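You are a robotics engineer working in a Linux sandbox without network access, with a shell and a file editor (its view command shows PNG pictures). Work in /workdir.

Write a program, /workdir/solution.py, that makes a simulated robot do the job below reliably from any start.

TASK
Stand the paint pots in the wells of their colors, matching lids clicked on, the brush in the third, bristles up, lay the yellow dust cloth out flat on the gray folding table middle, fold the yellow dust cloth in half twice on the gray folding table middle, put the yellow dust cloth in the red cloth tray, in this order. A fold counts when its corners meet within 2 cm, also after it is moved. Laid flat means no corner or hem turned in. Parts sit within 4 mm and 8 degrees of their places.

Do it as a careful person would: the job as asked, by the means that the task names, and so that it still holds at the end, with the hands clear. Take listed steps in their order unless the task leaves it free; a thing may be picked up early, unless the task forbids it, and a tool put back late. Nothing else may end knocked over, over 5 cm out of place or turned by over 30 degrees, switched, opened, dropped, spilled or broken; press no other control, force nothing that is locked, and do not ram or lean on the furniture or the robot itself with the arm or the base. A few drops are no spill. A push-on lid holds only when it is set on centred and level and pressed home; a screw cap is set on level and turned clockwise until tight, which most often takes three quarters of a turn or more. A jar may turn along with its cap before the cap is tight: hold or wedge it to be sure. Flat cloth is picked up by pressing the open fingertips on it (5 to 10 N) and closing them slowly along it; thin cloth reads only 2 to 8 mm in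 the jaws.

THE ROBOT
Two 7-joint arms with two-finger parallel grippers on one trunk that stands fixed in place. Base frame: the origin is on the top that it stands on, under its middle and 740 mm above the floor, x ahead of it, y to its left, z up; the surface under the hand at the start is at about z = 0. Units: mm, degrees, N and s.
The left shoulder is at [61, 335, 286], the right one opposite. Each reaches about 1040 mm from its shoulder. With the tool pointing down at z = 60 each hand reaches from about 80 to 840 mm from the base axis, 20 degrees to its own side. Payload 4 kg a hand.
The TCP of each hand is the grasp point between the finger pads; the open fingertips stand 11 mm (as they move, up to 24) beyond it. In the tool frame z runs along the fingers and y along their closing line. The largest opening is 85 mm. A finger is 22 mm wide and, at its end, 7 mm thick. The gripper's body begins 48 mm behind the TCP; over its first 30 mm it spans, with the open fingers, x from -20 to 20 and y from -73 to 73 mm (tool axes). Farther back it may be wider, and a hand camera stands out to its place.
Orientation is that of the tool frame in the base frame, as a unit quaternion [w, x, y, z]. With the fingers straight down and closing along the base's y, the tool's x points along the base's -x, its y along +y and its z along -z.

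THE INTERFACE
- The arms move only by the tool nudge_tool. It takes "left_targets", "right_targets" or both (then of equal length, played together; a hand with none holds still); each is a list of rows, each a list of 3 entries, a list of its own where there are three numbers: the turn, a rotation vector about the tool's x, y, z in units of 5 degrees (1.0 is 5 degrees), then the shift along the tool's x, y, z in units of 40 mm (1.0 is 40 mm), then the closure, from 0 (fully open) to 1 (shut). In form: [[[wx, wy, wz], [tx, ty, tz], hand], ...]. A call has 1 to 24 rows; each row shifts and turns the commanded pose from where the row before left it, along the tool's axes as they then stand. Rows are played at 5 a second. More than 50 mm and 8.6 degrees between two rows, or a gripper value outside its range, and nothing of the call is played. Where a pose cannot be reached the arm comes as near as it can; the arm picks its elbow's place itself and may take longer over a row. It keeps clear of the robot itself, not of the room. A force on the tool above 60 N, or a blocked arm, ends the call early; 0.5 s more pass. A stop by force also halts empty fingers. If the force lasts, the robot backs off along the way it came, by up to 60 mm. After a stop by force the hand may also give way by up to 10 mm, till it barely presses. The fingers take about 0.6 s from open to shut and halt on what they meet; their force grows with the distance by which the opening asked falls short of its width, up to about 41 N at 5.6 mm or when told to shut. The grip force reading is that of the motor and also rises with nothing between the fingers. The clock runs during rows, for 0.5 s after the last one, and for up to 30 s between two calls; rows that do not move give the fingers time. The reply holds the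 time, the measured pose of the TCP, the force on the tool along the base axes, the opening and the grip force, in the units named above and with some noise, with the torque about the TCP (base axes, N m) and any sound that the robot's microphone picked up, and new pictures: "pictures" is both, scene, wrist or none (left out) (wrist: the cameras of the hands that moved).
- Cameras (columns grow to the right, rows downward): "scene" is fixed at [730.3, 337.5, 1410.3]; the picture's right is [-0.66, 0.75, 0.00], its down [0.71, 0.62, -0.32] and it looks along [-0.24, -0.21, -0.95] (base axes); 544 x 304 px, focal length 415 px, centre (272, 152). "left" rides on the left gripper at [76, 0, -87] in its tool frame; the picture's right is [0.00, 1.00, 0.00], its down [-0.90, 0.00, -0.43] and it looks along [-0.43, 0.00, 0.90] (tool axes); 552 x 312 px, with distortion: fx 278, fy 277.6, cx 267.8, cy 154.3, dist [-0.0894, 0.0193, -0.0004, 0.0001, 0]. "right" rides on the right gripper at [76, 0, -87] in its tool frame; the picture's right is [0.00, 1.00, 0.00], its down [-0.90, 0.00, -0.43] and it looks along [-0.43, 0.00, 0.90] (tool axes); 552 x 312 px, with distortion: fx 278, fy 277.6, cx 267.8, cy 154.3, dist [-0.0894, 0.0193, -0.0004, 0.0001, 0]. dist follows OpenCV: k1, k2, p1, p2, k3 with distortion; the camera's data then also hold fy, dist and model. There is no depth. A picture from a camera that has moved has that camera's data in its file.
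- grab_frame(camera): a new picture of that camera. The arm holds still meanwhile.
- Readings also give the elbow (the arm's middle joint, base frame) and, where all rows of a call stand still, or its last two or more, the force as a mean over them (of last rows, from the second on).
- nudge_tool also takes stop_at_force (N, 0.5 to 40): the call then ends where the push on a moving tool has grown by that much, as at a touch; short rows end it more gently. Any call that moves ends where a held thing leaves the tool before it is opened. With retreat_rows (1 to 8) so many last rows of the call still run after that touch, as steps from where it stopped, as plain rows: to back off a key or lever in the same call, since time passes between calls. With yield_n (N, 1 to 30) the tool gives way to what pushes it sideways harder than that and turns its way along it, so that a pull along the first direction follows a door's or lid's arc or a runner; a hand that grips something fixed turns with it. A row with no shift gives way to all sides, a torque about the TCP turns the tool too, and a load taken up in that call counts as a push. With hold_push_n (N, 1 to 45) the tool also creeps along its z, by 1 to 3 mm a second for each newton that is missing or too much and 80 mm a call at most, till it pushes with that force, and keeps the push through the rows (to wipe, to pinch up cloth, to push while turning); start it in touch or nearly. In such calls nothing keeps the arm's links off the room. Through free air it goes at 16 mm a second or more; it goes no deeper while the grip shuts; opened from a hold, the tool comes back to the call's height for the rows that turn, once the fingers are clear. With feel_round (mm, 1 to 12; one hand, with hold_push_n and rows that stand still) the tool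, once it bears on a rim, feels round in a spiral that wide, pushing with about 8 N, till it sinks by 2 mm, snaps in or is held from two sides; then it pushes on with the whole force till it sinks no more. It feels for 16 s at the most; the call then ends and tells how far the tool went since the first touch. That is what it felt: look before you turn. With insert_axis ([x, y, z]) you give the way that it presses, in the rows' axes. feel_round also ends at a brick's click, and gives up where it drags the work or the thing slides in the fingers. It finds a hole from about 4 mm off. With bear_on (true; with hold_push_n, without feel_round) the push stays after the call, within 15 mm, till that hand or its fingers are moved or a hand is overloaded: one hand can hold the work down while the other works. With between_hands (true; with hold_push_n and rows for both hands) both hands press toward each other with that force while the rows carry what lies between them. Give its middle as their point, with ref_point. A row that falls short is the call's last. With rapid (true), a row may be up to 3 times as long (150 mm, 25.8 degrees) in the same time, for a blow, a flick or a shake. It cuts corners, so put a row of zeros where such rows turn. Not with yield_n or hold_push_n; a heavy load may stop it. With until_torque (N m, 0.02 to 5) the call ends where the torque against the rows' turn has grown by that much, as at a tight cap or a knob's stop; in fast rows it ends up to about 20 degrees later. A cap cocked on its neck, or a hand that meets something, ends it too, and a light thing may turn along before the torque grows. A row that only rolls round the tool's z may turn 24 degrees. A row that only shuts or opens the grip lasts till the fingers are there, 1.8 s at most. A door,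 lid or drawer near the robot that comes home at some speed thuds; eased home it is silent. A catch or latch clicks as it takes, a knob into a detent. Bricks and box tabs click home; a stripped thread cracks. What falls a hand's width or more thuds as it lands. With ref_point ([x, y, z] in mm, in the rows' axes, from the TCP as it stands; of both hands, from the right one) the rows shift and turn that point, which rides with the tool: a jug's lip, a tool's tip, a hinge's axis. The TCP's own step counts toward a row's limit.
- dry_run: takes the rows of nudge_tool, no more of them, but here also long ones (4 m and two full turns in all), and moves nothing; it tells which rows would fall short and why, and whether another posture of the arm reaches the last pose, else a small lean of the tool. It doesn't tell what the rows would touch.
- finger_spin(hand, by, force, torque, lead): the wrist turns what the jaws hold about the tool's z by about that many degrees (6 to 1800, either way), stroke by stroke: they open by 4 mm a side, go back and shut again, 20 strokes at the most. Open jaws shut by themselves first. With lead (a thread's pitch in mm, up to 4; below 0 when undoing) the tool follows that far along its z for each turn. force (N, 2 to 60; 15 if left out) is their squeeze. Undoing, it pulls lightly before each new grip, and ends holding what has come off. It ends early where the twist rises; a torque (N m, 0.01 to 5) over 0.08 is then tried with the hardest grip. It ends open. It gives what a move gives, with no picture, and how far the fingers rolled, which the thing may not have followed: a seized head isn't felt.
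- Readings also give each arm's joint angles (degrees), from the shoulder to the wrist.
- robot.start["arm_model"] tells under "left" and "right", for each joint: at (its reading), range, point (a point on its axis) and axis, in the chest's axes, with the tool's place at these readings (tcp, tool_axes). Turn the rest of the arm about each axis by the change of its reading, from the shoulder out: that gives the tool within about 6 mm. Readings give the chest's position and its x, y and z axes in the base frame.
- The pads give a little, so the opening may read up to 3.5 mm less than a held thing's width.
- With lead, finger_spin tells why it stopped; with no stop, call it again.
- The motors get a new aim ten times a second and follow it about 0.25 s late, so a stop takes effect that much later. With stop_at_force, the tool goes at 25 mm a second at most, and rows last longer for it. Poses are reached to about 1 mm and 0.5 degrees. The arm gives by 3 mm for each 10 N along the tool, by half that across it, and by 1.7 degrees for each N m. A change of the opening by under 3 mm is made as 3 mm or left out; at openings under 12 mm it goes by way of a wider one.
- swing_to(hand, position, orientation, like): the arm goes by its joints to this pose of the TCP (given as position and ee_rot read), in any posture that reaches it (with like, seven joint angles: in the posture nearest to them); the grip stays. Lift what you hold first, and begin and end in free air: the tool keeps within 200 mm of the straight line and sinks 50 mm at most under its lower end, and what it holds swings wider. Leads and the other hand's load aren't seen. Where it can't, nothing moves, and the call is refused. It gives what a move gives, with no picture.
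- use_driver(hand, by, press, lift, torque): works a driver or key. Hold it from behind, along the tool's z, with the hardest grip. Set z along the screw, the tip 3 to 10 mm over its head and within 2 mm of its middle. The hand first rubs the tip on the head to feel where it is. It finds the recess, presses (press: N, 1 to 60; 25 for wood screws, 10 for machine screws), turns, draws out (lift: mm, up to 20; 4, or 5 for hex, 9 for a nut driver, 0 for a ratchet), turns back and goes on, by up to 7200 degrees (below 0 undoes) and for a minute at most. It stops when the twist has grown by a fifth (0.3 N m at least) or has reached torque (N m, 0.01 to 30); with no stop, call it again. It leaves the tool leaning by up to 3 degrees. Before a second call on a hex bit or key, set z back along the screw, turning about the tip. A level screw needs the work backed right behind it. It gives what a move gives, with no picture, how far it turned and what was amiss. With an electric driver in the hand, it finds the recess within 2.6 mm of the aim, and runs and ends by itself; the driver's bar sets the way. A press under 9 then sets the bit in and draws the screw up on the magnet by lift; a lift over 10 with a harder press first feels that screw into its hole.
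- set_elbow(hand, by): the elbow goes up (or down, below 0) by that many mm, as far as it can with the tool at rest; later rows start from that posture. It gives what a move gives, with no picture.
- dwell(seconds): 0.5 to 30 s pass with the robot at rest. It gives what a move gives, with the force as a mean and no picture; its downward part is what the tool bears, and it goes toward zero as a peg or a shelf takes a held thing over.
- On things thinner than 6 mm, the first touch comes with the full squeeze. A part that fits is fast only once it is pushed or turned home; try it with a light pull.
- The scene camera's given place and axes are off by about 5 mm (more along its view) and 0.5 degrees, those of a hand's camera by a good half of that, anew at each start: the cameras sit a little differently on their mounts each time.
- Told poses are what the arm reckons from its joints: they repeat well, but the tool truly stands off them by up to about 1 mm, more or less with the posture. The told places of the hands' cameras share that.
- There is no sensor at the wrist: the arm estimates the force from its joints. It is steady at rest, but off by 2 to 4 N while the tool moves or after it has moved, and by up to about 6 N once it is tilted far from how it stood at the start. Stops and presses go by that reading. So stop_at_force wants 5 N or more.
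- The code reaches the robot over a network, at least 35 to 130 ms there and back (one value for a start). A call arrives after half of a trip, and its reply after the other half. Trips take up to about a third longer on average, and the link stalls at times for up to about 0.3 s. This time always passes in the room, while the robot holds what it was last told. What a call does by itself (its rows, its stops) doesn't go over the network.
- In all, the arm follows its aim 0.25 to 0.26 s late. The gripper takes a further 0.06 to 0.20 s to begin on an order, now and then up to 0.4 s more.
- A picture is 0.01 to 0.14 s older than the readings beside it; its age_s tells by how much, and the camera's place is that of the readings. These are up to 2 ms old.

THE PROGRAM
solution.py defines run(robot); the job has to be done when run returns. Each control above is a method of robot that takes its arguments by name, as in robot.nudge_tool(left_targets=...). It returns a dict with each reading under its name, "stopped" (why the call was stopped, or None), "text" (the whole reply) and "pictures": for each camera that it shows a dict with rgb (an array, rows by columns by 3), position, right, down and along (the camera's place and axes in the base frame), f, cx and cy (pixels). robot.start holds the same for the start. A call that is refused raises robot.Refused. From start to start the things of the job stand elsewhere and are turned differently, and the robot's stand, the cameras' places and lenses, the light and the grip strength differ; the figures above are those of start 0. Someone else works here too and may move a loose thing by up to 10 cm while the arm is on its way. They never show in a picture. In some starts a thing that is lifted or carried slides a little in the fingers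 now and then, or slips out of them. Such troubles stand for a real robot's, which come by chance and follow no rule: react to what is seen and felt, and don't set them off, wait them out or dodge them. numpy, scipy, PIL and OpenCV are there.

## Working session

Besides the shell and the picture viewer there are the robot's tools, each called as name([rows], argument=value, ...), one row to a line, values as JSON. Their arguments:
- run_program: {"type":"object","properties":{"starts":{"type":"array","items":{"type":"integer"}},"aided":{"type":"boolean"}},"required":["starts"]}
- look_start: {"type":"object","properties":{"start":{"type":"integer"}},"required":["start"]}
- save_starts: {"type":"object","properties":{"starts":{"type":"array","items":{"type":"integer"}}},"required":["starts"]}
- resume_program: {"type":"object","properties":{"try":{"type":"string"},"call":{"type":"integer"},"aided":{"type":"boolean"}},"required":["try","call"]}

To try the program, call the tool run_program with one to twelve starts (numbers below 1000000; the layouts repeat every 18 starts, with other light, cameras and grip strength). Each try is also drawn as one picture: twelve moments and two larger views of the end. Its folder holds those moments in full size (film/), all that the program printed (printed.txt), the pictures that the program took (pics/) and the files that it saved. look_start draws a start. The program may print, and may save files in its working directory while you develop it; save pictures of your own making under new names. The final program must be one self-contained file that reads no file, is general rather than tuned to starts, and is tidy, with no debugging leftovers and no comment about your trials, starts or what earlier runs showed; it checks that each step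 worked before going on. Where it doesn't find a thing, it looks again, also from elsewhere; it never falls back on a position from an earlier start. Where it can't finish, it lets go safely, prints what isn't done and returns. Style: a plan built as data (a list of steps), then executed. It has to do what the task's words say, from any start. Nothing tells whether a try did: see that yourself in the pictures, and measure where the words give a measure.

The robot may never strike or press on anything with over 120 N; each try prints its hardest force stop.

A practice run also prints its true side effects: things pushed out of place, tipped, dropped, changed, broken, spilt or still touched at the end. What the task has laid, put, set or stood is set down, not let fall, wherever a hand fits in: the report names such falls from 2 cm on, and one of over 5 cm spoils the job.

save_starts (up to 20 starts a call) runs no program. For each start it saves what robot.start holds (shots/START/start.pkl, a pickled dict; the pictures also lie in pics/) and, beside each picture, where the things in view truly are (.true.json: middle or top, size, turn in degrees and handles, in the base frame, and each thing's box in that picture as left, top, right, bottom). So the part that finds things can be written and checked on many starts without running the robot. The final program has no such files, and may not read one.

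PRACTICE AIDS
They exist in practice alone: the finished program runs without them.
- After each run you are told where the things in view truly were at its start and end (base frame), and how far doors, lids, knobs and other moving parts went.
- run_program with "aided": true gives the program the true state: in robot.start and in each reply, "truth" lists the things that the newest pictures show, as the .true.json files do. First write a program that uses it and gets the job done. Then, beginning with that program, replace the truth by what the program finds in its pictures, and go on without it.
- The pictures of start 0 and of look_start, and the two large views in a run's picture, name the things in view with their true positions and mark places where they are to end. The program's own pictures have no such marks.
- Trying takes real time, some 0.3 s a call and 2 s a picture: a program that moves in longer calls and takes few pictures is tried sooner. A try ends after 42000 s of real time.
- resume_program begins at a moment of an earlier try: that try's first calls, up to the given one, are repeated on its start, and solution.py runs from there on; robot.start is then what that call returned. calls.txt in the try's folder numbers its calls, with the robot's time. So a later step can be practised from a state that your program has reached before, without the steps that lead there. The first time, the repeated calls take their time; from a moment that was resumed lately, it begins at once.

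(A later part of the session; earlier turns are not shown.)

View /workdir/v/scene0.png

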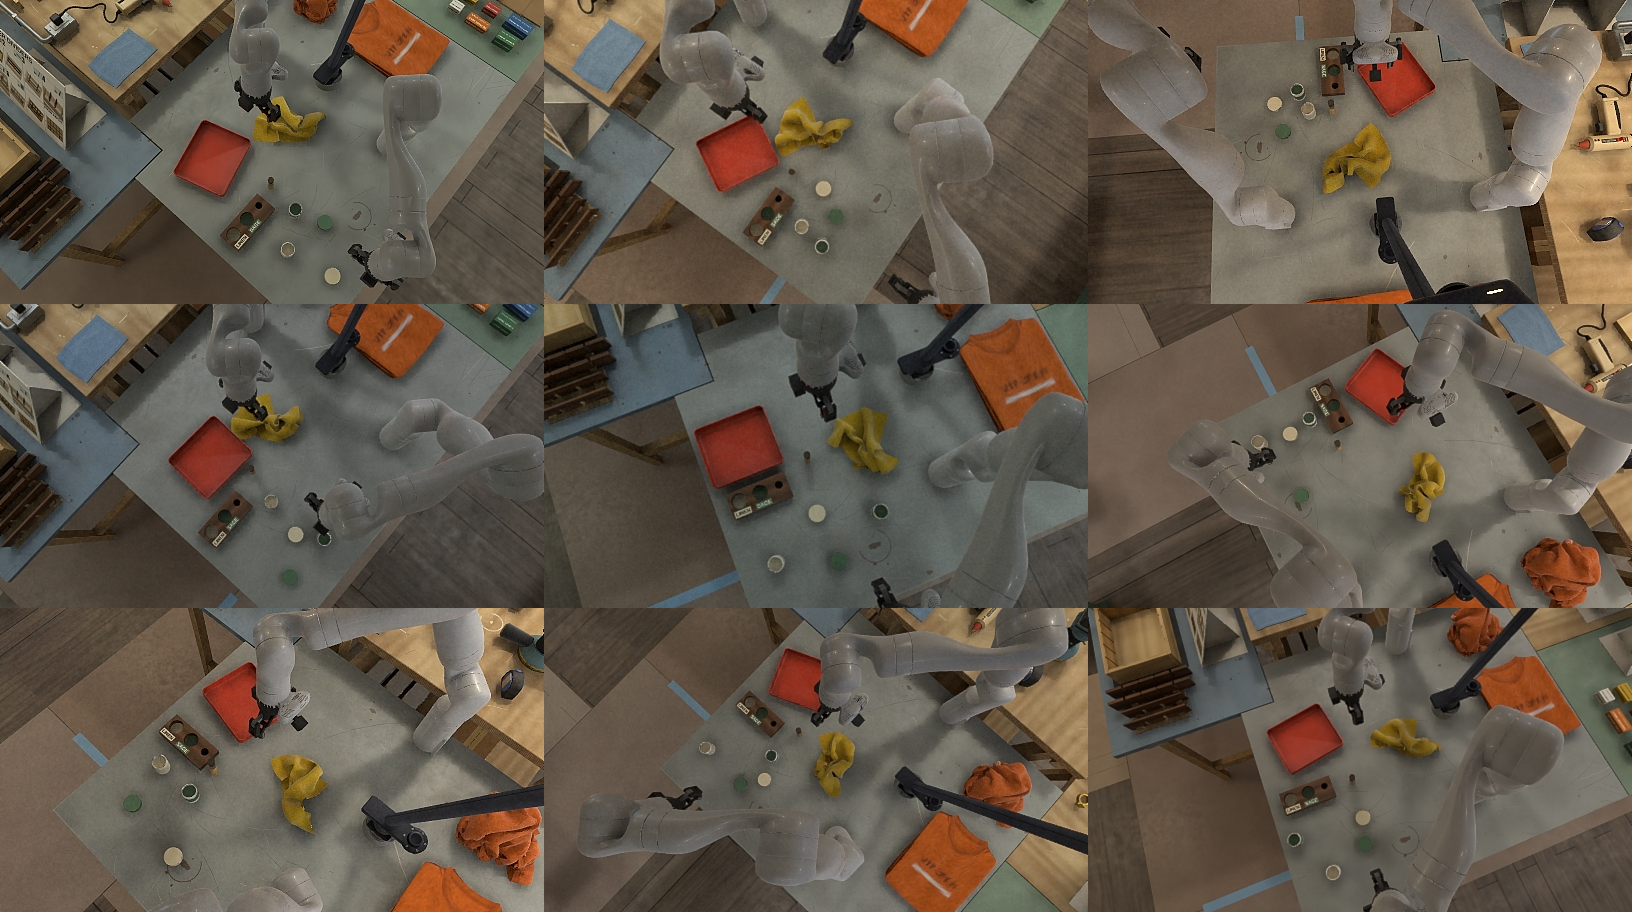

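View /workdir/v/scene1.png

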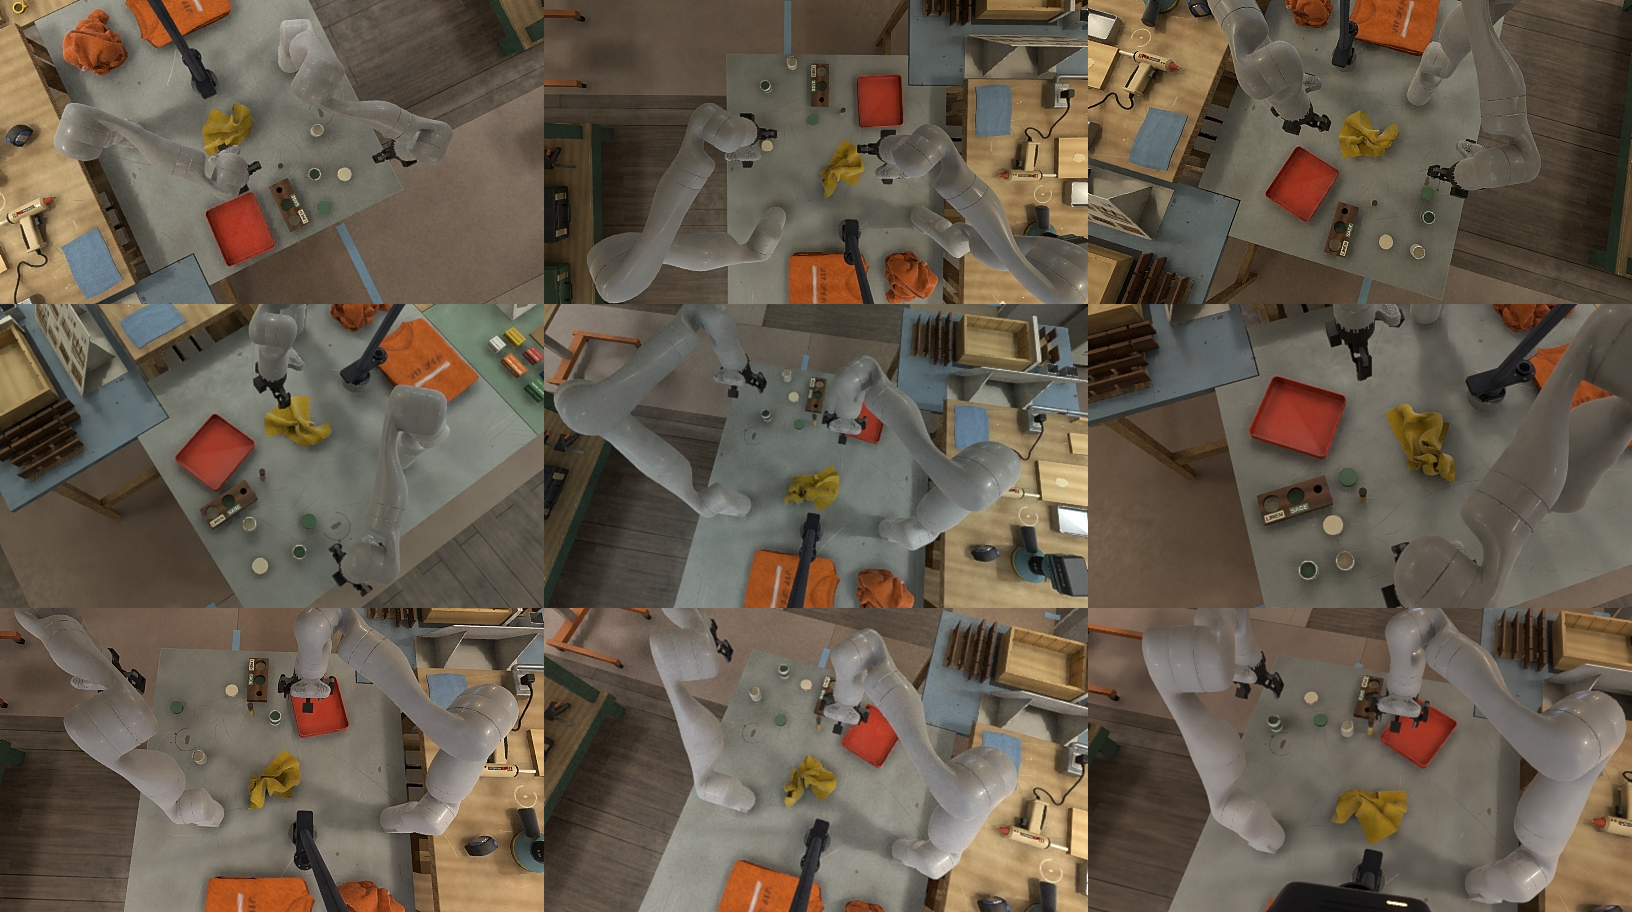

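View /workdir/v/right0.png

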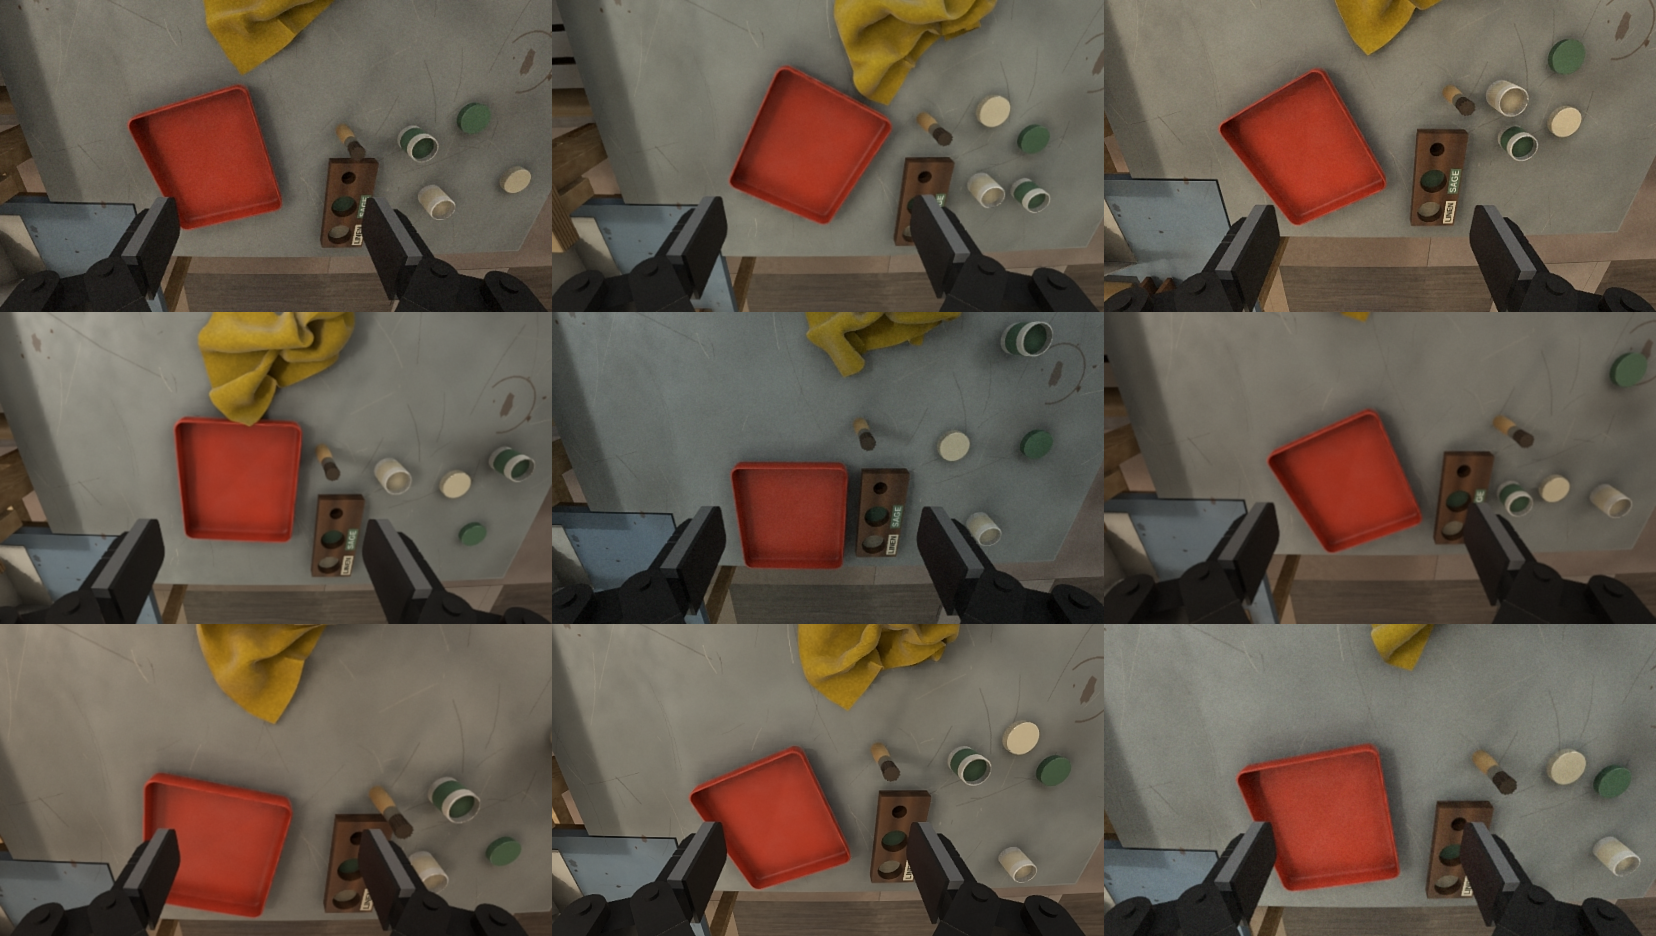

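```bash
cd /workdir
cat > solution.py <<'E'
import numpy as np, pickle, time, os, sys
from scipy.spatial.transform import Rotation as Rot

DOWN = np.diag([-1.0, 1.0, -1.0])
def pose(yaw=0, pitch=0):
    return Rot.from_euler('z', yaw, degrees=True).as_matrix() @ DOWN @ Rot.from_euler('y', pitch, degrees=True).as_matrix()

class Arms:
    def __init__(s, robot):
        s.r = robot; s.last = robot.start; s.grip = {'left':0.,'right':0.}
    def pose(s, h):
        q = s.last[h+'_ee_rot']
        return np.array(s.last[h+'_position'], float), Rot.from_quat([q[1],q[2],q[3],q[0]]).as_matrix()
    def move(s, goals, step=45, **kw):
        n = 1
        for h,(p,R) in goals.items():
            p0,R0 = s.pose(h)
            n = max(n, np.linalg.norm(np.array(p)-p0)/step, np.degrees(Rot.from_matrix(R0.T@R).magnitude())/8)
        n = int(np.ceil(n)); rows = {}
        for h,(p,R) in goals.items():
            p0,R0 = s.pose(h); w = Rot.from_matrix(R0.T@R).as_rotvec()/n; d=(np.array(p)-p0)/n
            rows[h] = [[(np.degrees(w)/5).tolist(), ((R0@Rot.from_rotvec(w*i).as_matrix()).T@d/40).tolist(), s.grip[h]] for i in range(n)]
        for i in range(0,n,24):
            t=time.time()
            s.last = s.r.nudge_tool(**{h+'_targets':r[i:i+24] for h,r in rows.items()}, **kw)
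            print('call',n,'rows real',round(time.time()-t,2),'clock',s.last['clock'],s.last['stopped'])
        for h,(p,R) in goals.items():
            p0,R0=s.pose(h); print(h,'err',np.round(p0-p,1),np.round(np.degrees(Rot.from_matrix(R0.T@R).as_rotvec()),1), s.last[h+'_joint angles'])

def run(robot):
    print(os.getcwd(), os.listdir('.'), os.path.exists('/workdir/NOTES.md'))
    a = Arms(robot)
    T = {t['name']:t for t in robot.start['truth']}
    log=[]
    def snap(c):
        t=time.time(); r=robot.grab_frame(camera=c); log.append((c,r)); print('snap',round(time.time()-t,2), r['clock'])
    a.move({'left':([480,280,300],pose(0,25)),'right':([350,-150,330],pose(0,25))}); snap('left'); snap('right'); print(a.last['text'])
    H=np.array(T['pot holder']['centre'])
    a.move({'left':([H[0]+20,H[1],110],pose(0,0)),'right':([350,-300,330],pose(0,0))}); snap('left')
    a.move({'left':([H[0]+20,H[1],110],pose(0,25))}); snap('left')
    for n,z in [('green paint pot',100),('cream paint pot',100),('green pot lid',70),('cream pot lid',70),('stubby touch-up brush',130)]:
        P=np.array(T[n]['centre']); 
        a.move({'left':([P[0],P[1],140],pose(0,0))})
        a.move({'left':([P[0],P[1],z],pose(0,0))}); snap('left')
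        a.move({'left':([P[0],P[1],140],pose(0,0))})
    P=np.array(T['yellow dust cloth']['centre'])
    a.move({'left':([P[0]+30,P[1],200],pose(0,25))}); snap('left'); snap('scene')
    pickle.dump(log,open('log.pkl','wb'))
E
```

```text
(no output)
```

run_program(starts=[0], aided=true)

```text
start 0: the program crashed; ended at 2 s after 2 calls; force stops 0; side effects: none; picture: runs/002_start0/film.png
truly, at the start (base frame, mm): cream paint pot middle [584.0, 293.0, 25.0], turned 178.0 degrees; green paint pot middle [469.0, 229.0, 25.0], turned 10.0 degrees; stubby touch-up brush middle [456.0, 111.0, 46.0], turned -176.0 degrees; cream pot lid middle [551.0, 454.0, 7.0], turned -146.0 degrees; green pot lid middle [432.0, 329.0, 7.0], turned -97.0 degrees; yellow dust cloth middle [228.0, 26.0, 18.0], its own corners [[260.0, 78.0, 1.0], [122.0, 89.0, 7.0], [182.0, -81.0, 1.0], [369.0, -51.0, 1.0]], 33% lying open; gray folding table middle top [200.0, 100.0, 0.0], turned 180.0 degrees; red cloth tray inside top [512.0, -107.0, 4.0], turned -164.0 degrees; red cloth tray middle [512.0, -107.0, 15.0], turned -164.0 degrees; pot holder middle [600.0, 134.0, 11.0], turned 180.0 degrees
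truly, at the end (base frame, mm): cream paint pot middle [584.0, 293.0, 25.0], turned 178.0 degrees; green paint pot middle [469.0, 229.0, 25.0], turned 10.0 degrees; stubby touch-up brush middle [456.0, 111.0, 46.0], turned -176.0 degrees; cream pot lid middle [551.0, 454.0, 7.0], turned -146.0 degrees; green pot lid middle [432.0, 329.0, 7.0], turned -97.0 degrees; yellow dust cloth middle [228.0, 26.0, 18.0], its own corners [[260.0, 78.0, 1.0], [122.0, 89.0, 7.0], [182.0, -81.0, 1.0], [369.0, -51.0, 1.0]], 33% lying open; gray folding table middle top [200.0, 100.0, 0.0], turned 180.0 degrees; red cloth tray inside top [512.0, -107.0, 4.0], turned -164.0 degrees; pot holder middle [600.0, 134.0, 11.0], turned 180.0 degrees; red cloth tray middle [512.0, -107.0, 15.0], turned -164.0 degrees
/workdir/runs/002_start0 ['.link', 'solution.py', 'printed.txt', 'pics'] True
call 5 rows real 5.9 clock 1.6 None
left err [-1.1 -0.2  0.2] [0.4 0.  0.1] [25.9, 38.5, 41.9, 65.1, -19.1, 109.0, -167.7]
right err [ 0.1 -0.4 -0.4] [0.1 0.2 0.1] [23.5, 20.8, 0.8, 81.7, -9.8, 100.4, 157.5]
Traceback (most recent call last):
  File "solution.py", line 37, in run
    a.move({'left':([480,280,300],pose(0,25)),'right':([350,-150,330],pose(0,25))}); snap('left'); snap('right'); print(a.last['text'])
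                                                                                     ~~~~^^^^^^^^
  File "solution.py", line 36, in snap
    t=time.time(); r=robot.grab_frame(camera=c); log.append((c,r)); print('snap',round(time.time()-t,2), r['clock'])
                                                                                                         ~^^^^^^^^^
KeyError: 'clock'
```

```bash
cd /workdir; sed -i "s/round(time.time()-t,2), r\['clock'\])/round(time.time()-t,2), list(r))/" solution.py
```

```text
(no output)
```

run_program(starts=[0], aided=true)

```text
start 0: the program ran to its end; ended at 29 s after 30 calls; force stops 0; side effects: none; picture: runs/003_start0/film.png
truly, at the start (base frame, mm): cream paint pot middle [584.0, 293.0, 25.0], turned 178.0 degrees; green paint pot middle [469.0, 229.0, 25.0], turned 10.0 degrees; stubby touch-up brush middle [456.0, 111.0, 46.0], turned -176.0 degrees; cream pot lid middle [551.0, 454.0, 7.0], turned -146.0 degrees; green pot lid middle [432.0, 329.0, 7.0], turned -97.0 degrees; yellow dust cloth middle [228.0, 26.0, 18.0], its own corners [[260.0, 78.0, 1.0], [122.0, 89.0, 7.0], [182.0, -81.0, 1.0], [369.0, -51.0, 1.0]], 33% lying open; gray folding table middle top [200.0, 100.0, 0.0], turned 180.0 degrees; red cloth tray inside top [512.0, -107.0, 4.0], turned -164.0 degrees; red cloth tray middle [512.0, -107.0, 15.0], turned -164.0 degrees; pot holder middle [600.0, 134.0, 11.0], turned 180.0 degrees
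truly, at the end (base frame, mm): cream paint pot middle [584.0, 293.0, 25.0], turned 178.0 degrees; green paint pot middle [404.0, 198.0, 25.0], turned 10.0 degrees; stubby touch-up brush middle [456.0, 111.0, 46.0], turned -176.0 degrees; cream pot lid middle [551.0, 454.0, 7.0], turned -146.0 degrees; green pot lid middle [432.0, 329.0, 7.0], turned -97.0 degrees; yellow dust cloth middle [228.0, 26.0, 18.0], its own corners [[260.0, 78.0, 1.0], [122.0, 89.0, 7.0], [182.0, -81.0, 1.0], [369.0, -51.0, 1.0]], 33% lying open; gray folding table middle top [200.0, 100.0, 0.0], turned 180.0 degrees; red cloth tray inside top [512.0, -107.0, 4.0], turned -164.0 degrees; shop rag middle [473.0, -552.0, 143.0], its own corners [[370.0, -485.0, 143.0], [376.0, -623.0, 143.0], [573.0, -615.0, 143.0], [567.0, -478.0, 145.0]], 100% lying open; red cloth tray middle [512.0, -107.0, 15.0], turned -164.0 degrees; glue gun trigger middle [267.0, -644.0, 162.0], slid to -0.0 (shut 0.0, open 12.0); pot holder middle [600.0, 134.0, 11.0], turned 180.0 degrees; hot glue gun middle [284.0, -674.0, 162.0], turned 90.0 degrees
truly, parts that move: glue gun trigger slides from 0 (shut) to 12 (open) mm: -0 at the start, -0 to -0 on the way, -0 at the end
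snap 1.91 ['stopped', 'text', 'taken', 'truth', 'pictures']
call 4 rows real 7.41 clock 8.6 None
left err [ 1.1  0.2 -0.1] [ 0.  -0.2  0. ] [61.2, 64.2, 96.7, 107.0, -63.3, 88.6, -132.9]
call 1 rows real 4.98 clock 10.1 None
left err [-0.9 -0.1 -0.6] [ 0.3  0.3 -0.1] [61.1, 67.3, 93.2, 110.4, -67.6, 84.6, -131.0]
snap 1.31 ['stopped', 'text', 'taken', 'truth', 'pictures']
call 1 rows real 2.79 clock 11.2 None
left err [0.3 0.3 1.7] [-0.5  0.2 -0.1] [61.3, 63.9, 97.1, 107.6, -63.5, 88.7, -132.4]
call 3 rows real 4.61 clock 12.4 None
left err [ 0.   1.1 -2.2] [ 0.1 -0.7  0.3] [41.8, 67.0, 89.8, 85.1, -66.6, 92.2, -136.8]
call 1 rows real 2.78 clock 13.2 None
left err [ 0.6 -0.6  0.7] [ 0.   0.2 -0.1] [42.4, 69.5, 87.2, 88.5, -69.5, 87.7, -134.7]
snap 1.19 ['stopped', 'text', 'taken', 'truth', 'pictures']
call 1 rows real 3.27 clock 14.3 None
left err [-0.8 -0.3  0.7] [0.1 0.3 0. ] [42.6, 66.6, 90.2, 86.4, -66.8, 91.3, -135.8]
call 4 rows real 5.37 clock 15.9 None
left err [0.1 0.4 0. ] [-0.3 -0.1 -0.1] [51.6, 60.1, 98.1, 116.3, -59.8, 83.9, -114.8]
call 2 rows real 3.04 clock 16.9 None
left err [-0.3  0.9 -0.7] [ 0.2 -0.2  0.3] [49.4, 66.9, 90.6, 120.7, -69.3, 78.8, -111.0]
snap 1.9 ['stopped', 'text', 'taken', 'truth', 'pictures']
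call 2 rows real 4.21 clock 18.2 None
left err [-0.5 -0.4  0.7] [ 0.1  0.  -0.1] [52.2, 60.1, 98.3, 116.4, -59.6, 83.6, -115.2]
call 4 rows real 4.48 clock 19.6 None
left err [ 1.3  0.2 -0.2] [-0.2 -0.1 -0.1] [25.4, 63.4, 87.0, 89.6, -63.3, 87.8, -117.0]
call 2 rows real 4.1 clock 20.6 None
left err [-0.2  0.  -0.1] [-0.1  0.2 -0.1] [25.3, 69.6, 83.5, 94.2, -70.1, 82.5, -113.5]
snap 1.19 ['stopped', 'text', 'taken', 'truth', 'pictures']
call 2 rows real 4.52 clock 21.8 None
left err [-0.2 -0.7  1.1] [0.2 0.1 0.3] [26.2, 63.8, 88.2, 90.3, -63.7, 88.0, -117.1]
call 8 rows real 10.91 clock 24.8 None
left err [-1.   1.5 -1.1] [0.3 0.  0. ] [73.9, 66.7, 96.6, 101.6, -65.6, 91.3, -150.7]
call 1 rows real 5.39 clock 26.3 None
left err [ 0.1 -1.7  0.4] [-0.5 -0.1  0. ] [73.7, 67.1, 95.6, 102.0, -66.9, 90.7, -150.4]
snap 1.27 ['stopped', 'text', 'taken', 'truth', 'pictures']
call 1 rows real 2.51 clock 27.3 None
left err [0.  0.5 0.5] [0.3 0.  0. ] [73.9, 66.4, 96.5, 101.3, -65.4, 91.2, -151.0]
call 5 rows real 6.56 clock 29.0 None
left err [-0.7  0.4  0.1] [ 0.2  0.2 -0.3] [89.0, 57.9, 92.5, 100.0, -53.0, 111.1, -168.1]
snap 1.41 ['stopped', 'text', 'taken', 'truth', 'pictures']
snap 1.27 ['stopped', 'text', 'taken', 'truth', 'pictures']
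```

```bash
cd /workdir; ls runs/*; ls runs/003*/pics; cat runs/003*/calls.txt | cut -c1-200 | head
```

```text
runs/002_start0:
calls.txt
film
film.png
pics
printed.txt
solution.py

runs/003_start0:
calls.txt
film
film.png
log.pkl
pics
printed.txt
solution.py
000_left.json
000_left.png
000_right.json
000_right.png
000_scene.json
000_scene.png
002_left.json
002_left.png
003_right.json
003_right.png
005_left.json
005_left.png
008_left.json
008_left.png
011_left.json
011_left.png
016_left.json
016_left.png
021_left.json
021_left.png
025_left.json
025_left.png
030_left.json
030_left.png
033_left.json
033_left.png
034_scene.json
034_scene.png
1 1.6 s nudge_tool
2 1.7 s grab_frame
3 1.8 s grab_frame
4 3.8 s nudge_tool
5 3.9 s grab_frame
6 5.9 s nudge_tool
7 6.0 s grab_frame
8 8.6 s nudge_tool
9 10.1 s nudge_tool
10 10.3 s grab_frame
```

View /workdir/v/a.png

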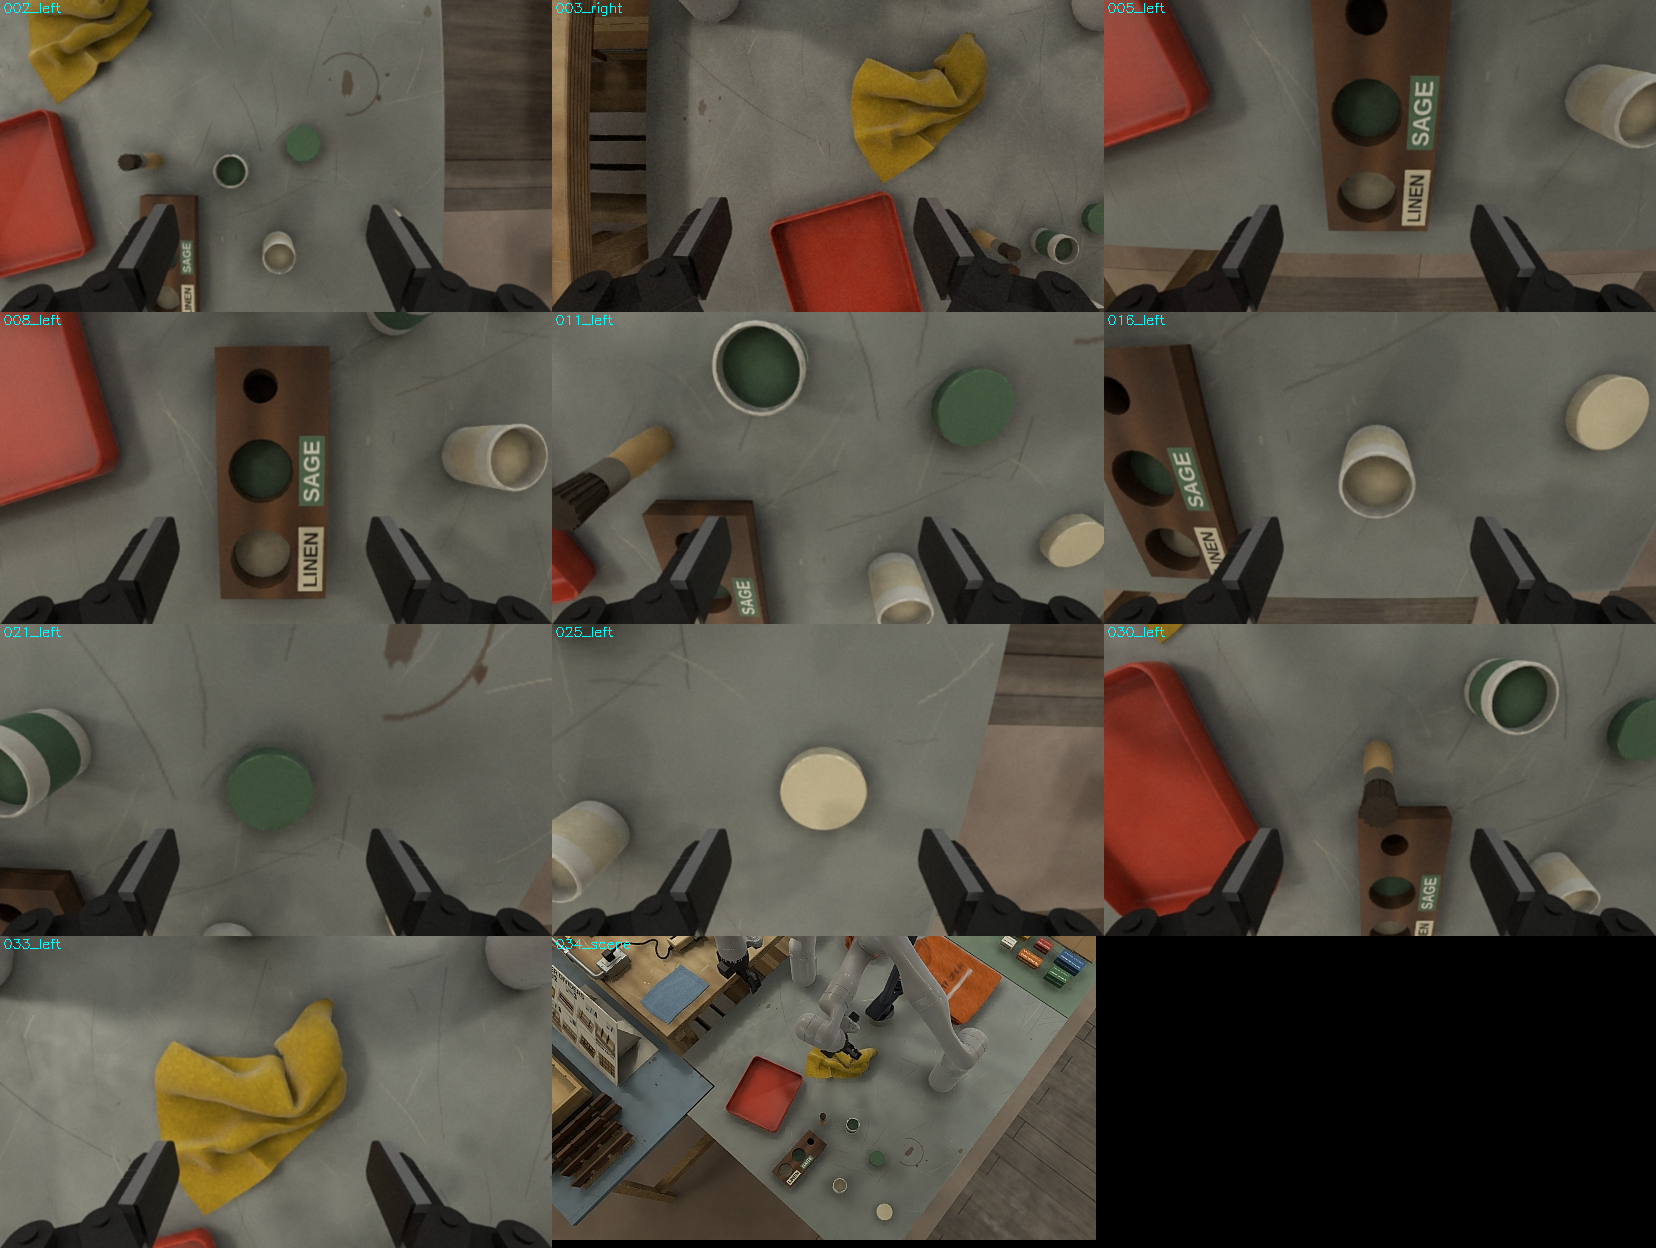

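```bash
cd /workdir; python3 -c "
import cv2
im=cv2.imread('runs/003_start0/pics/033_left.png')[40:300,130:380]
cv2.imwrite('v/a.png',cv2.resize(im,None,fx=4,fy=4,interpolation=cv2.INTER_CUBIC))"
```

```text
(no output)
```

View /workdir/v/a.png

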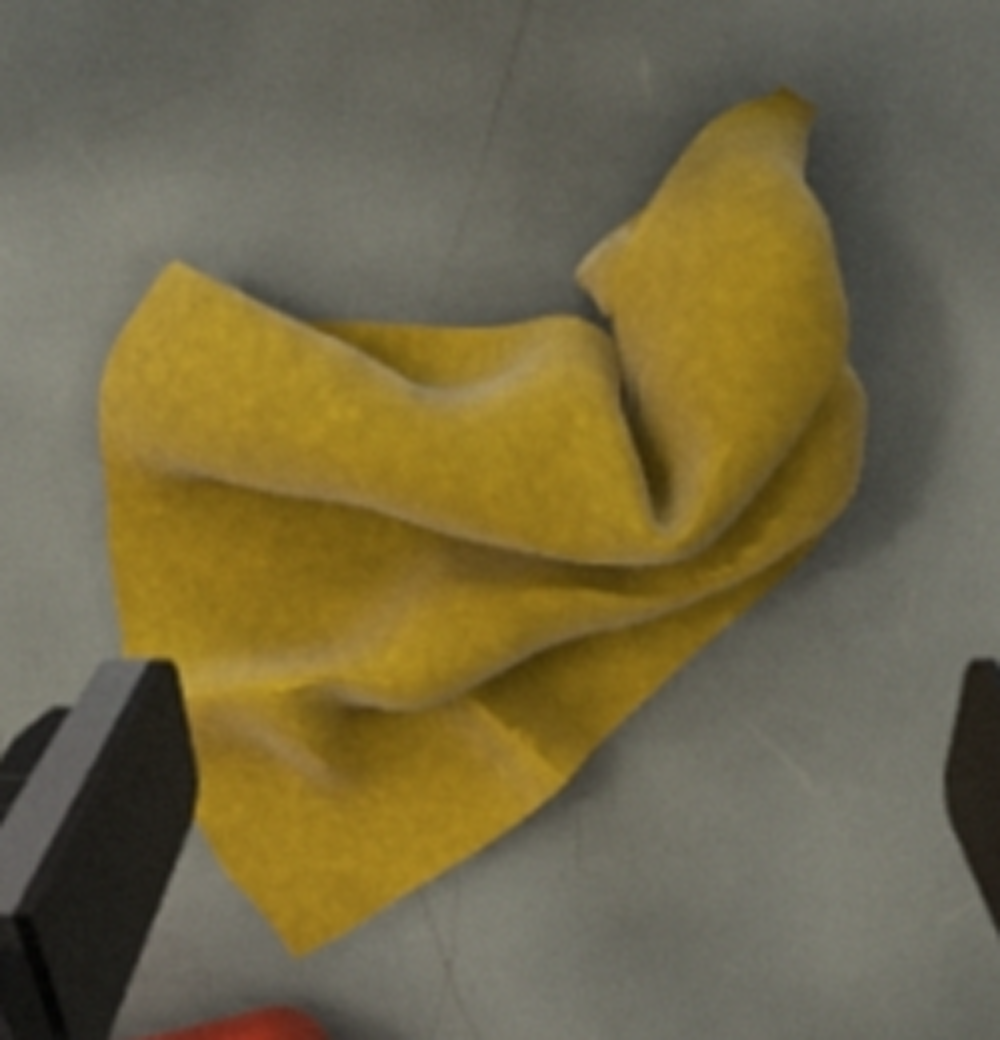

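```bash
mkdir -p /workdir/src; cd /workdir; cat > src/a_core.py <<'E'
import math

import cv2
import numpy as np
from scipy import ndimage, optimize
from scipy.spatial.transform import Rotation

SIDES = ("left", "right")
FULL_OPEN = 85.0
CAMERA_TILT = 25.5
CAMERA_PLACE = np.array([76.0, 0.0, -87.0])


# ---------------------------------------------------------------- geometry
# A hand's pose is six numbers: x, y, z of the TCP, the heading of the tool's x (the camera's side),
# and the lean of the fingers toward the base's x and y, in degrees.

def unit(v):
    v = np.asarray(v, float)
    return v / max(np.linalg.norm(v), 1e-9)


def heading(degrees):
    return np.array([math.cos(math.radians(degrees)), math.sin(math.radians(degrees))])


def bearing(v):
    return math.degrees(math.atan2(v[1], v[0]))


def wrap(degrees, period=360.0):
    return (degrees + period / 2) % period - period / 2


def across(v):
    return np.array([-v[1], v[0]])


def turn(vector):
    """Rotation matrix of a rotation vector in radians."""
    return cv2.Rodrigues(np.asarray(vector, float))[0]


def turn_vector(matrix):
    return cv2.Rodrigues(matrix)[0].ravel()


def pose(xy, z, yaw, lean=(0.0, 0.0)):
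    return np.array([xy[0], xy[1], z, yaw, lean[0], lean[1]], float)


def axes_of(p):
    c, s = heading(p[3])
    return turn(np.radians([p[5], -p[4], 0.0])) @ np.array([[c, s, 0], [s, -c, 0], [0, 0, -1.0]])


def pose_of(position, axes, near_yaw):
    z = axes[:, 2]
    lean = unit(z[:2]) * math.degrees(math.acos(np.clip(-z[2], -1, 1)))
    upright = turn(np.radians([lean[1], -lean[0], 0.0])).T @ axes
    return pose(position, position[2], near_yaw + wrap(bearing(upright[:, 0]) - near_yaw), lean)


def raised(p, dz):
    return p + np.array([0, 0, dz, 0, 0, 0.0])


def shifted(p, d):
    return p + np.array([d[0], d[1], 0, 0, 0, 0.0])


def tip_reach(opening):
    """How far the fingertips stand beyond the TCP at this opening."""
    return 24.0 - 0.935 * (56.94 - math.sqrt(57.15 ** 2 - (opening / 2 - 4.9) ** 2))


def tip_pose(xy, z, yaw, lean=(0.0, 0.0), opening=0.0):
    """The pose that puts the middle between the fingertips at this place."""
    p = pose(xy, z, yaw, lean)
    p[:3] -= axes_of(p)[:, 2] * tip_reach(opening)
    return p


def view_pose(xy, height, yaw):
    """The pose that puts the hand's camera over this place, looking straight down."""
    p = pose(xy, height, yaw, heading(yaw) * CAMERA_TILT)
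    p[:3] -= axes_of(p) @ CAMERA_PLACE
    return p


def between(a, b, step=45.0, angle=8.0):
    """How many rows it takes from one pose to another."""
    d = b - a
    return max(np.linalg.norm(d[:3]) / step, math.hypot(d[3], np.linalg.norm(d[4:]) * 1.3) / angle)


# ---------------------------------------------------------------- the arms

class Kinematics:
    def __init__(self, model, chest, chest_axes):
        frame = np.array(chest_axes, float).T
        self.rest = np.radians(model["at"])
        self.limits = np.radians(model["range"])
        self.points = np.array(model["point"]) @ frame.T + chest
        self.axes = np.array([unit(a) for a in model["axis"]]) @ frame.T
        self.tcp = frame @ model["tcp"] + chest
        u, _, vt = np.linalg.svd(frame @ np.array(model["tool_axes"]).T)
        self.tool = u @ vt
        self.shoulder = self.points[1]

    def forward(self, q):
        """The TCP, the tool's axes, and each joint's point and axis."""
        rot, shift = np.eye(3), np.zeros(3)
        points, axes = np.empty((7, 3)), np.empty((7, 3))
        for i in range(7):
            points[i], axes[i] = rot @ self.points[i] + shift, rot @ self.axes[i]
            step = turn(axes[i] * (q[i] - self.rest[i]))
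            rot, shift = step @ rot, step @ (shift - points[i]) + points[i]
        return rot @ self.tcp + shift, rot @ self.tool, points, axes

    def follow(self, q, p, rounds=8):
        """The joint angles nearest to q that reach the pose p, and the miss that is left, in mm."""
        goal = axes_of(p)
        q = np.array(q, float)
        for _ in range(rounds):
            tcp, tool, points, axes = self.forward(q)
            miss = np.r_[p[:3] - tcp, 200 * turn_vector(goal @ tool.T)]
            size = np.linalg.norm(miss)
            if size < 0.5:
                break
            jac = np.vstack([np.cross(axes, tcp - points).T, 200 * axes.T])
            q += jac.T @ np.linalg.solve(jac @ jac.T + 100 * np.eye(6), miss * min(1.0, 120 / size))
        return q, size


class Hand:
    """One arm: its model, its newest readings and what it was last told."""

    def __init__(self, side, start):
        self.side = side
        self.sign = 1 if side == "left" else -1
        self.model = Kinematics(start["arm_model"][side], np.array(start["chest position"]), start["chest axes"])
        self.asked = FULL_OPEN
        self.read(start)
        self.aim = self.pose.copy()

    def read(self, reply):
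        get = lambda name: np.array(reply[f"{self.side}_{name}"], float)
        w, x, y, z = get("ee_rot")
        self.joints = np.radians(get("joint angles"))
        self.force = get("wrist_force")
        self.opening = float(get("gripper_width"))
        _, _, points, _ = self.model.forward(self.joints)
        yaw = bearing(points[5] - points[3]) - self.sign * math.degrees(self.joints[6])
        self.pose = pose_of(get("position"), Rotation.from_quat([x, y, z, w]).as_matrix(), yaw)

    def outward(self, xy):
        """The heading from the shoulder to this place: the middle of the wrist's range there."""
        return bearing(np.asarray(xy)[:2] - self.model.shoulder[:2])


class Path:
    """Rows for one hand or both, as poses and openings, gathered before they are played."""

    def __init__(self, *hands):
        self.hands = hands
        self.rows = {h: [(h.aim, h.asked)] for h in hands}

    def end(self, hand):
        return self.rows[hand][-1][0]

    def to(self, *goals, opening=None, speed=220.0, rows=1):
        """Straight on to one pose for each hand (None: it stays), at most at this speed in mm/s."""
        goals = [self.end(h) if g is None else g for h, g in zip(self.hands, goals or [None] * len(self.hands))]
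        count = max([rows] + [math.ceil(between(self.end(h), g, speed / 5) - 1e-6) for h, g in zip(self.hands, goals)])
        for h, goal in zip(self.hands, goals):
            start, was = self.rows[h][-1]
            width = was if opening is None else opening
            self.rows[h] += [(start + (goal - start) * i / count, was + (width - was) * i / count)
                             for i in range(1, count + 1)]
        return self

    def up(self, dz, **how):
        return self.to(*[raised(self.end(h), dz) for h in self.hands], **how)

    def wait(self, rows):
        return self.to(rows=rows)


class Body:
    """The robot's controls."""

    def __init__(self, robot):
        self.robot = robot
        self.left, self.right = self.hands = [Hand(side, robot.start) for side in SIDES]
        self.reply = robot.start

    def other(self, hand):
        return self.right if hand is self.left else self.left

    def take(self, reply):
        self.reply = reply
        for hand in self.hands:
            hand.read(reply)
        return reply

    def play(self, path, **options):
        """Plays a path; tells why it stopped early, or None."""
        count = len(path.rows[path.hands[0]]) - 1
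        for first in range(0, count, 24):
            last = min(first + 24, count)
            targets = {}
            for hand in path.hands:
                rows = path.rows[hand][first:last + 1]
                targets[hand.side + "_targets"] = [self.row(a, b, width) for (a, _), (b, width) in zip(rows, rows[1:])]
            reply = self.take(self.robot.nudge_tool(**targets, **options))
            for hand in path.hands:
                hand.aim, hand.asked = path.rows[hand][last]
                if reply["stopped"] or "hold_push_n" in options or between(hand.aim, hand.pose, 5.0, 2.0) > 1:
                    hand.aim = hand.pose.copy()
            if reply["stopped"]:
                return reply["stopped"]
        return None

    @staticmethod
    def row(a, b, opening):
        axes = axes_of(a)
        spin = np.degrees(turn_vector(axes.T @ axes_of(b))) / 5
        return [spin.tolist(), (axes.T @ (b[:3] - a[:3]) / 40).tolist(), float(np.clip(1 - opening / FULL_OPEN, 0, 1))]
E
cat > src/dev.py <<'E'

# ---------------------------------------------------------------- DEV
import pickle, time
np.set_printoptions(precision=1, suppress=True, linewidth=200)
_play = Body.play
LOG = []
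def _logged(self, path, **o):
    t = time.time(); want = {h: path.end(h) for h in path.hands}; q0 = {h: h.joints for h in path.hands}
    r = _play(self, path, **o)
    print(f"[{self.reply['clock']:.1f}] rows {len(path.rows[path.hands[0]])-1} real {time.time()-t:.1f} {o or ''} {r or ''}")
    for h in path.hands:
        q = q0[h]
        for p, _ in path.rows[h]: q, _m = h.model.follow(q, p)
        print('    ', h.side[0], h.pose, 'err', h.pose - want[h], 'F', h.force, 'w', h.opening, 'q', np.degrees(h.joints).round(), 'dq', np.degrees(h.joints - q).round())
    extra = [l for l in self.reply['text'].split('\n') if not l.startswith(('left', 'right', 'chest', 'clock'))]
    if extra: print('     TEXT', extra)
    return r
Body.play = _logged
def truth(body, camera='scene'):
    r = body.robot.grab_frame(camera=camera)
    return {t['name']: t for t in r.get('truth', [])}
E
cat > build.sh <<'E'
#!/bin/bash
# usage: build.sh [extra files...]
cd /workdir; cat src/[a-z]_*.py "$@" > solution.py; python3 -c "import ast;ast.parse(open('solution.py').read())"
E
chmod +x build.sh
cat > src/x1.py <<'E'
def run(robot):
    b = Body(robot); L, R = b.hands
    T = {t['name']: t for t in robot.start['truth']}
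    C = np.array(T['yellow dust cloth']['own_corners']); c = np.array(T['yellow dust cloth']['centre'])
    print(L.pose, R.pose, C)
    b.play(Path(L, R).to(pose((400, 400), 280, 0), view_pose(c + [0, 0, 0], 420, 45)))
    truth(b, 'right')
    k = 3; d = unit(c[:2] - C[k, :2]); xy = C[k, :2] + d * 22
    yaw = 45 + wrap(bearing(d) + 90 - 45, 180)
    g = tip_pose(xy, 8, yaw, opening=40)
    b.play(Path(R).to(raised(g, 100), opening=40).to(g))
    truth(b, 'right')
    b.play(Path(R).up(-15, speed=20), stop_at_force=6)
    b.play(Path(R).wait(4), hold_push_n=7)
    b.play(Path(R).to(opening=0, rows=8).wait(2), hold_push_n=7)
    truth(b, 'right')
    b.play(Path(R).up(60, speed=100))
    truth(b, 'right')
    b.play(Path(L, R).to(pose((300, 420), 250, 90, (0, -55)), pose((280, 60), 470, yaw)).wait(3))
    print(truth(b, 'left').get('yellow dust cloth')); truth(b, 'right')
    b.play(Path(R).to(pose((200, -50), 400, yaw)).to(pose((380, 250), 25, yaw)) if False else Path(R).to(pose((150, 0), 420, yaw)).to(pose((400, 60), 40, yaw)))
    b.play(Path(R).to(opening=40, rows=3).up(60).to(view_pose((250, 30), 420, 45)))
    print(truth(b, 'right').get('yellow dust cloth'))
E
./build.sh src/dev.py src/x1.py
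```

```text
(no output)
```

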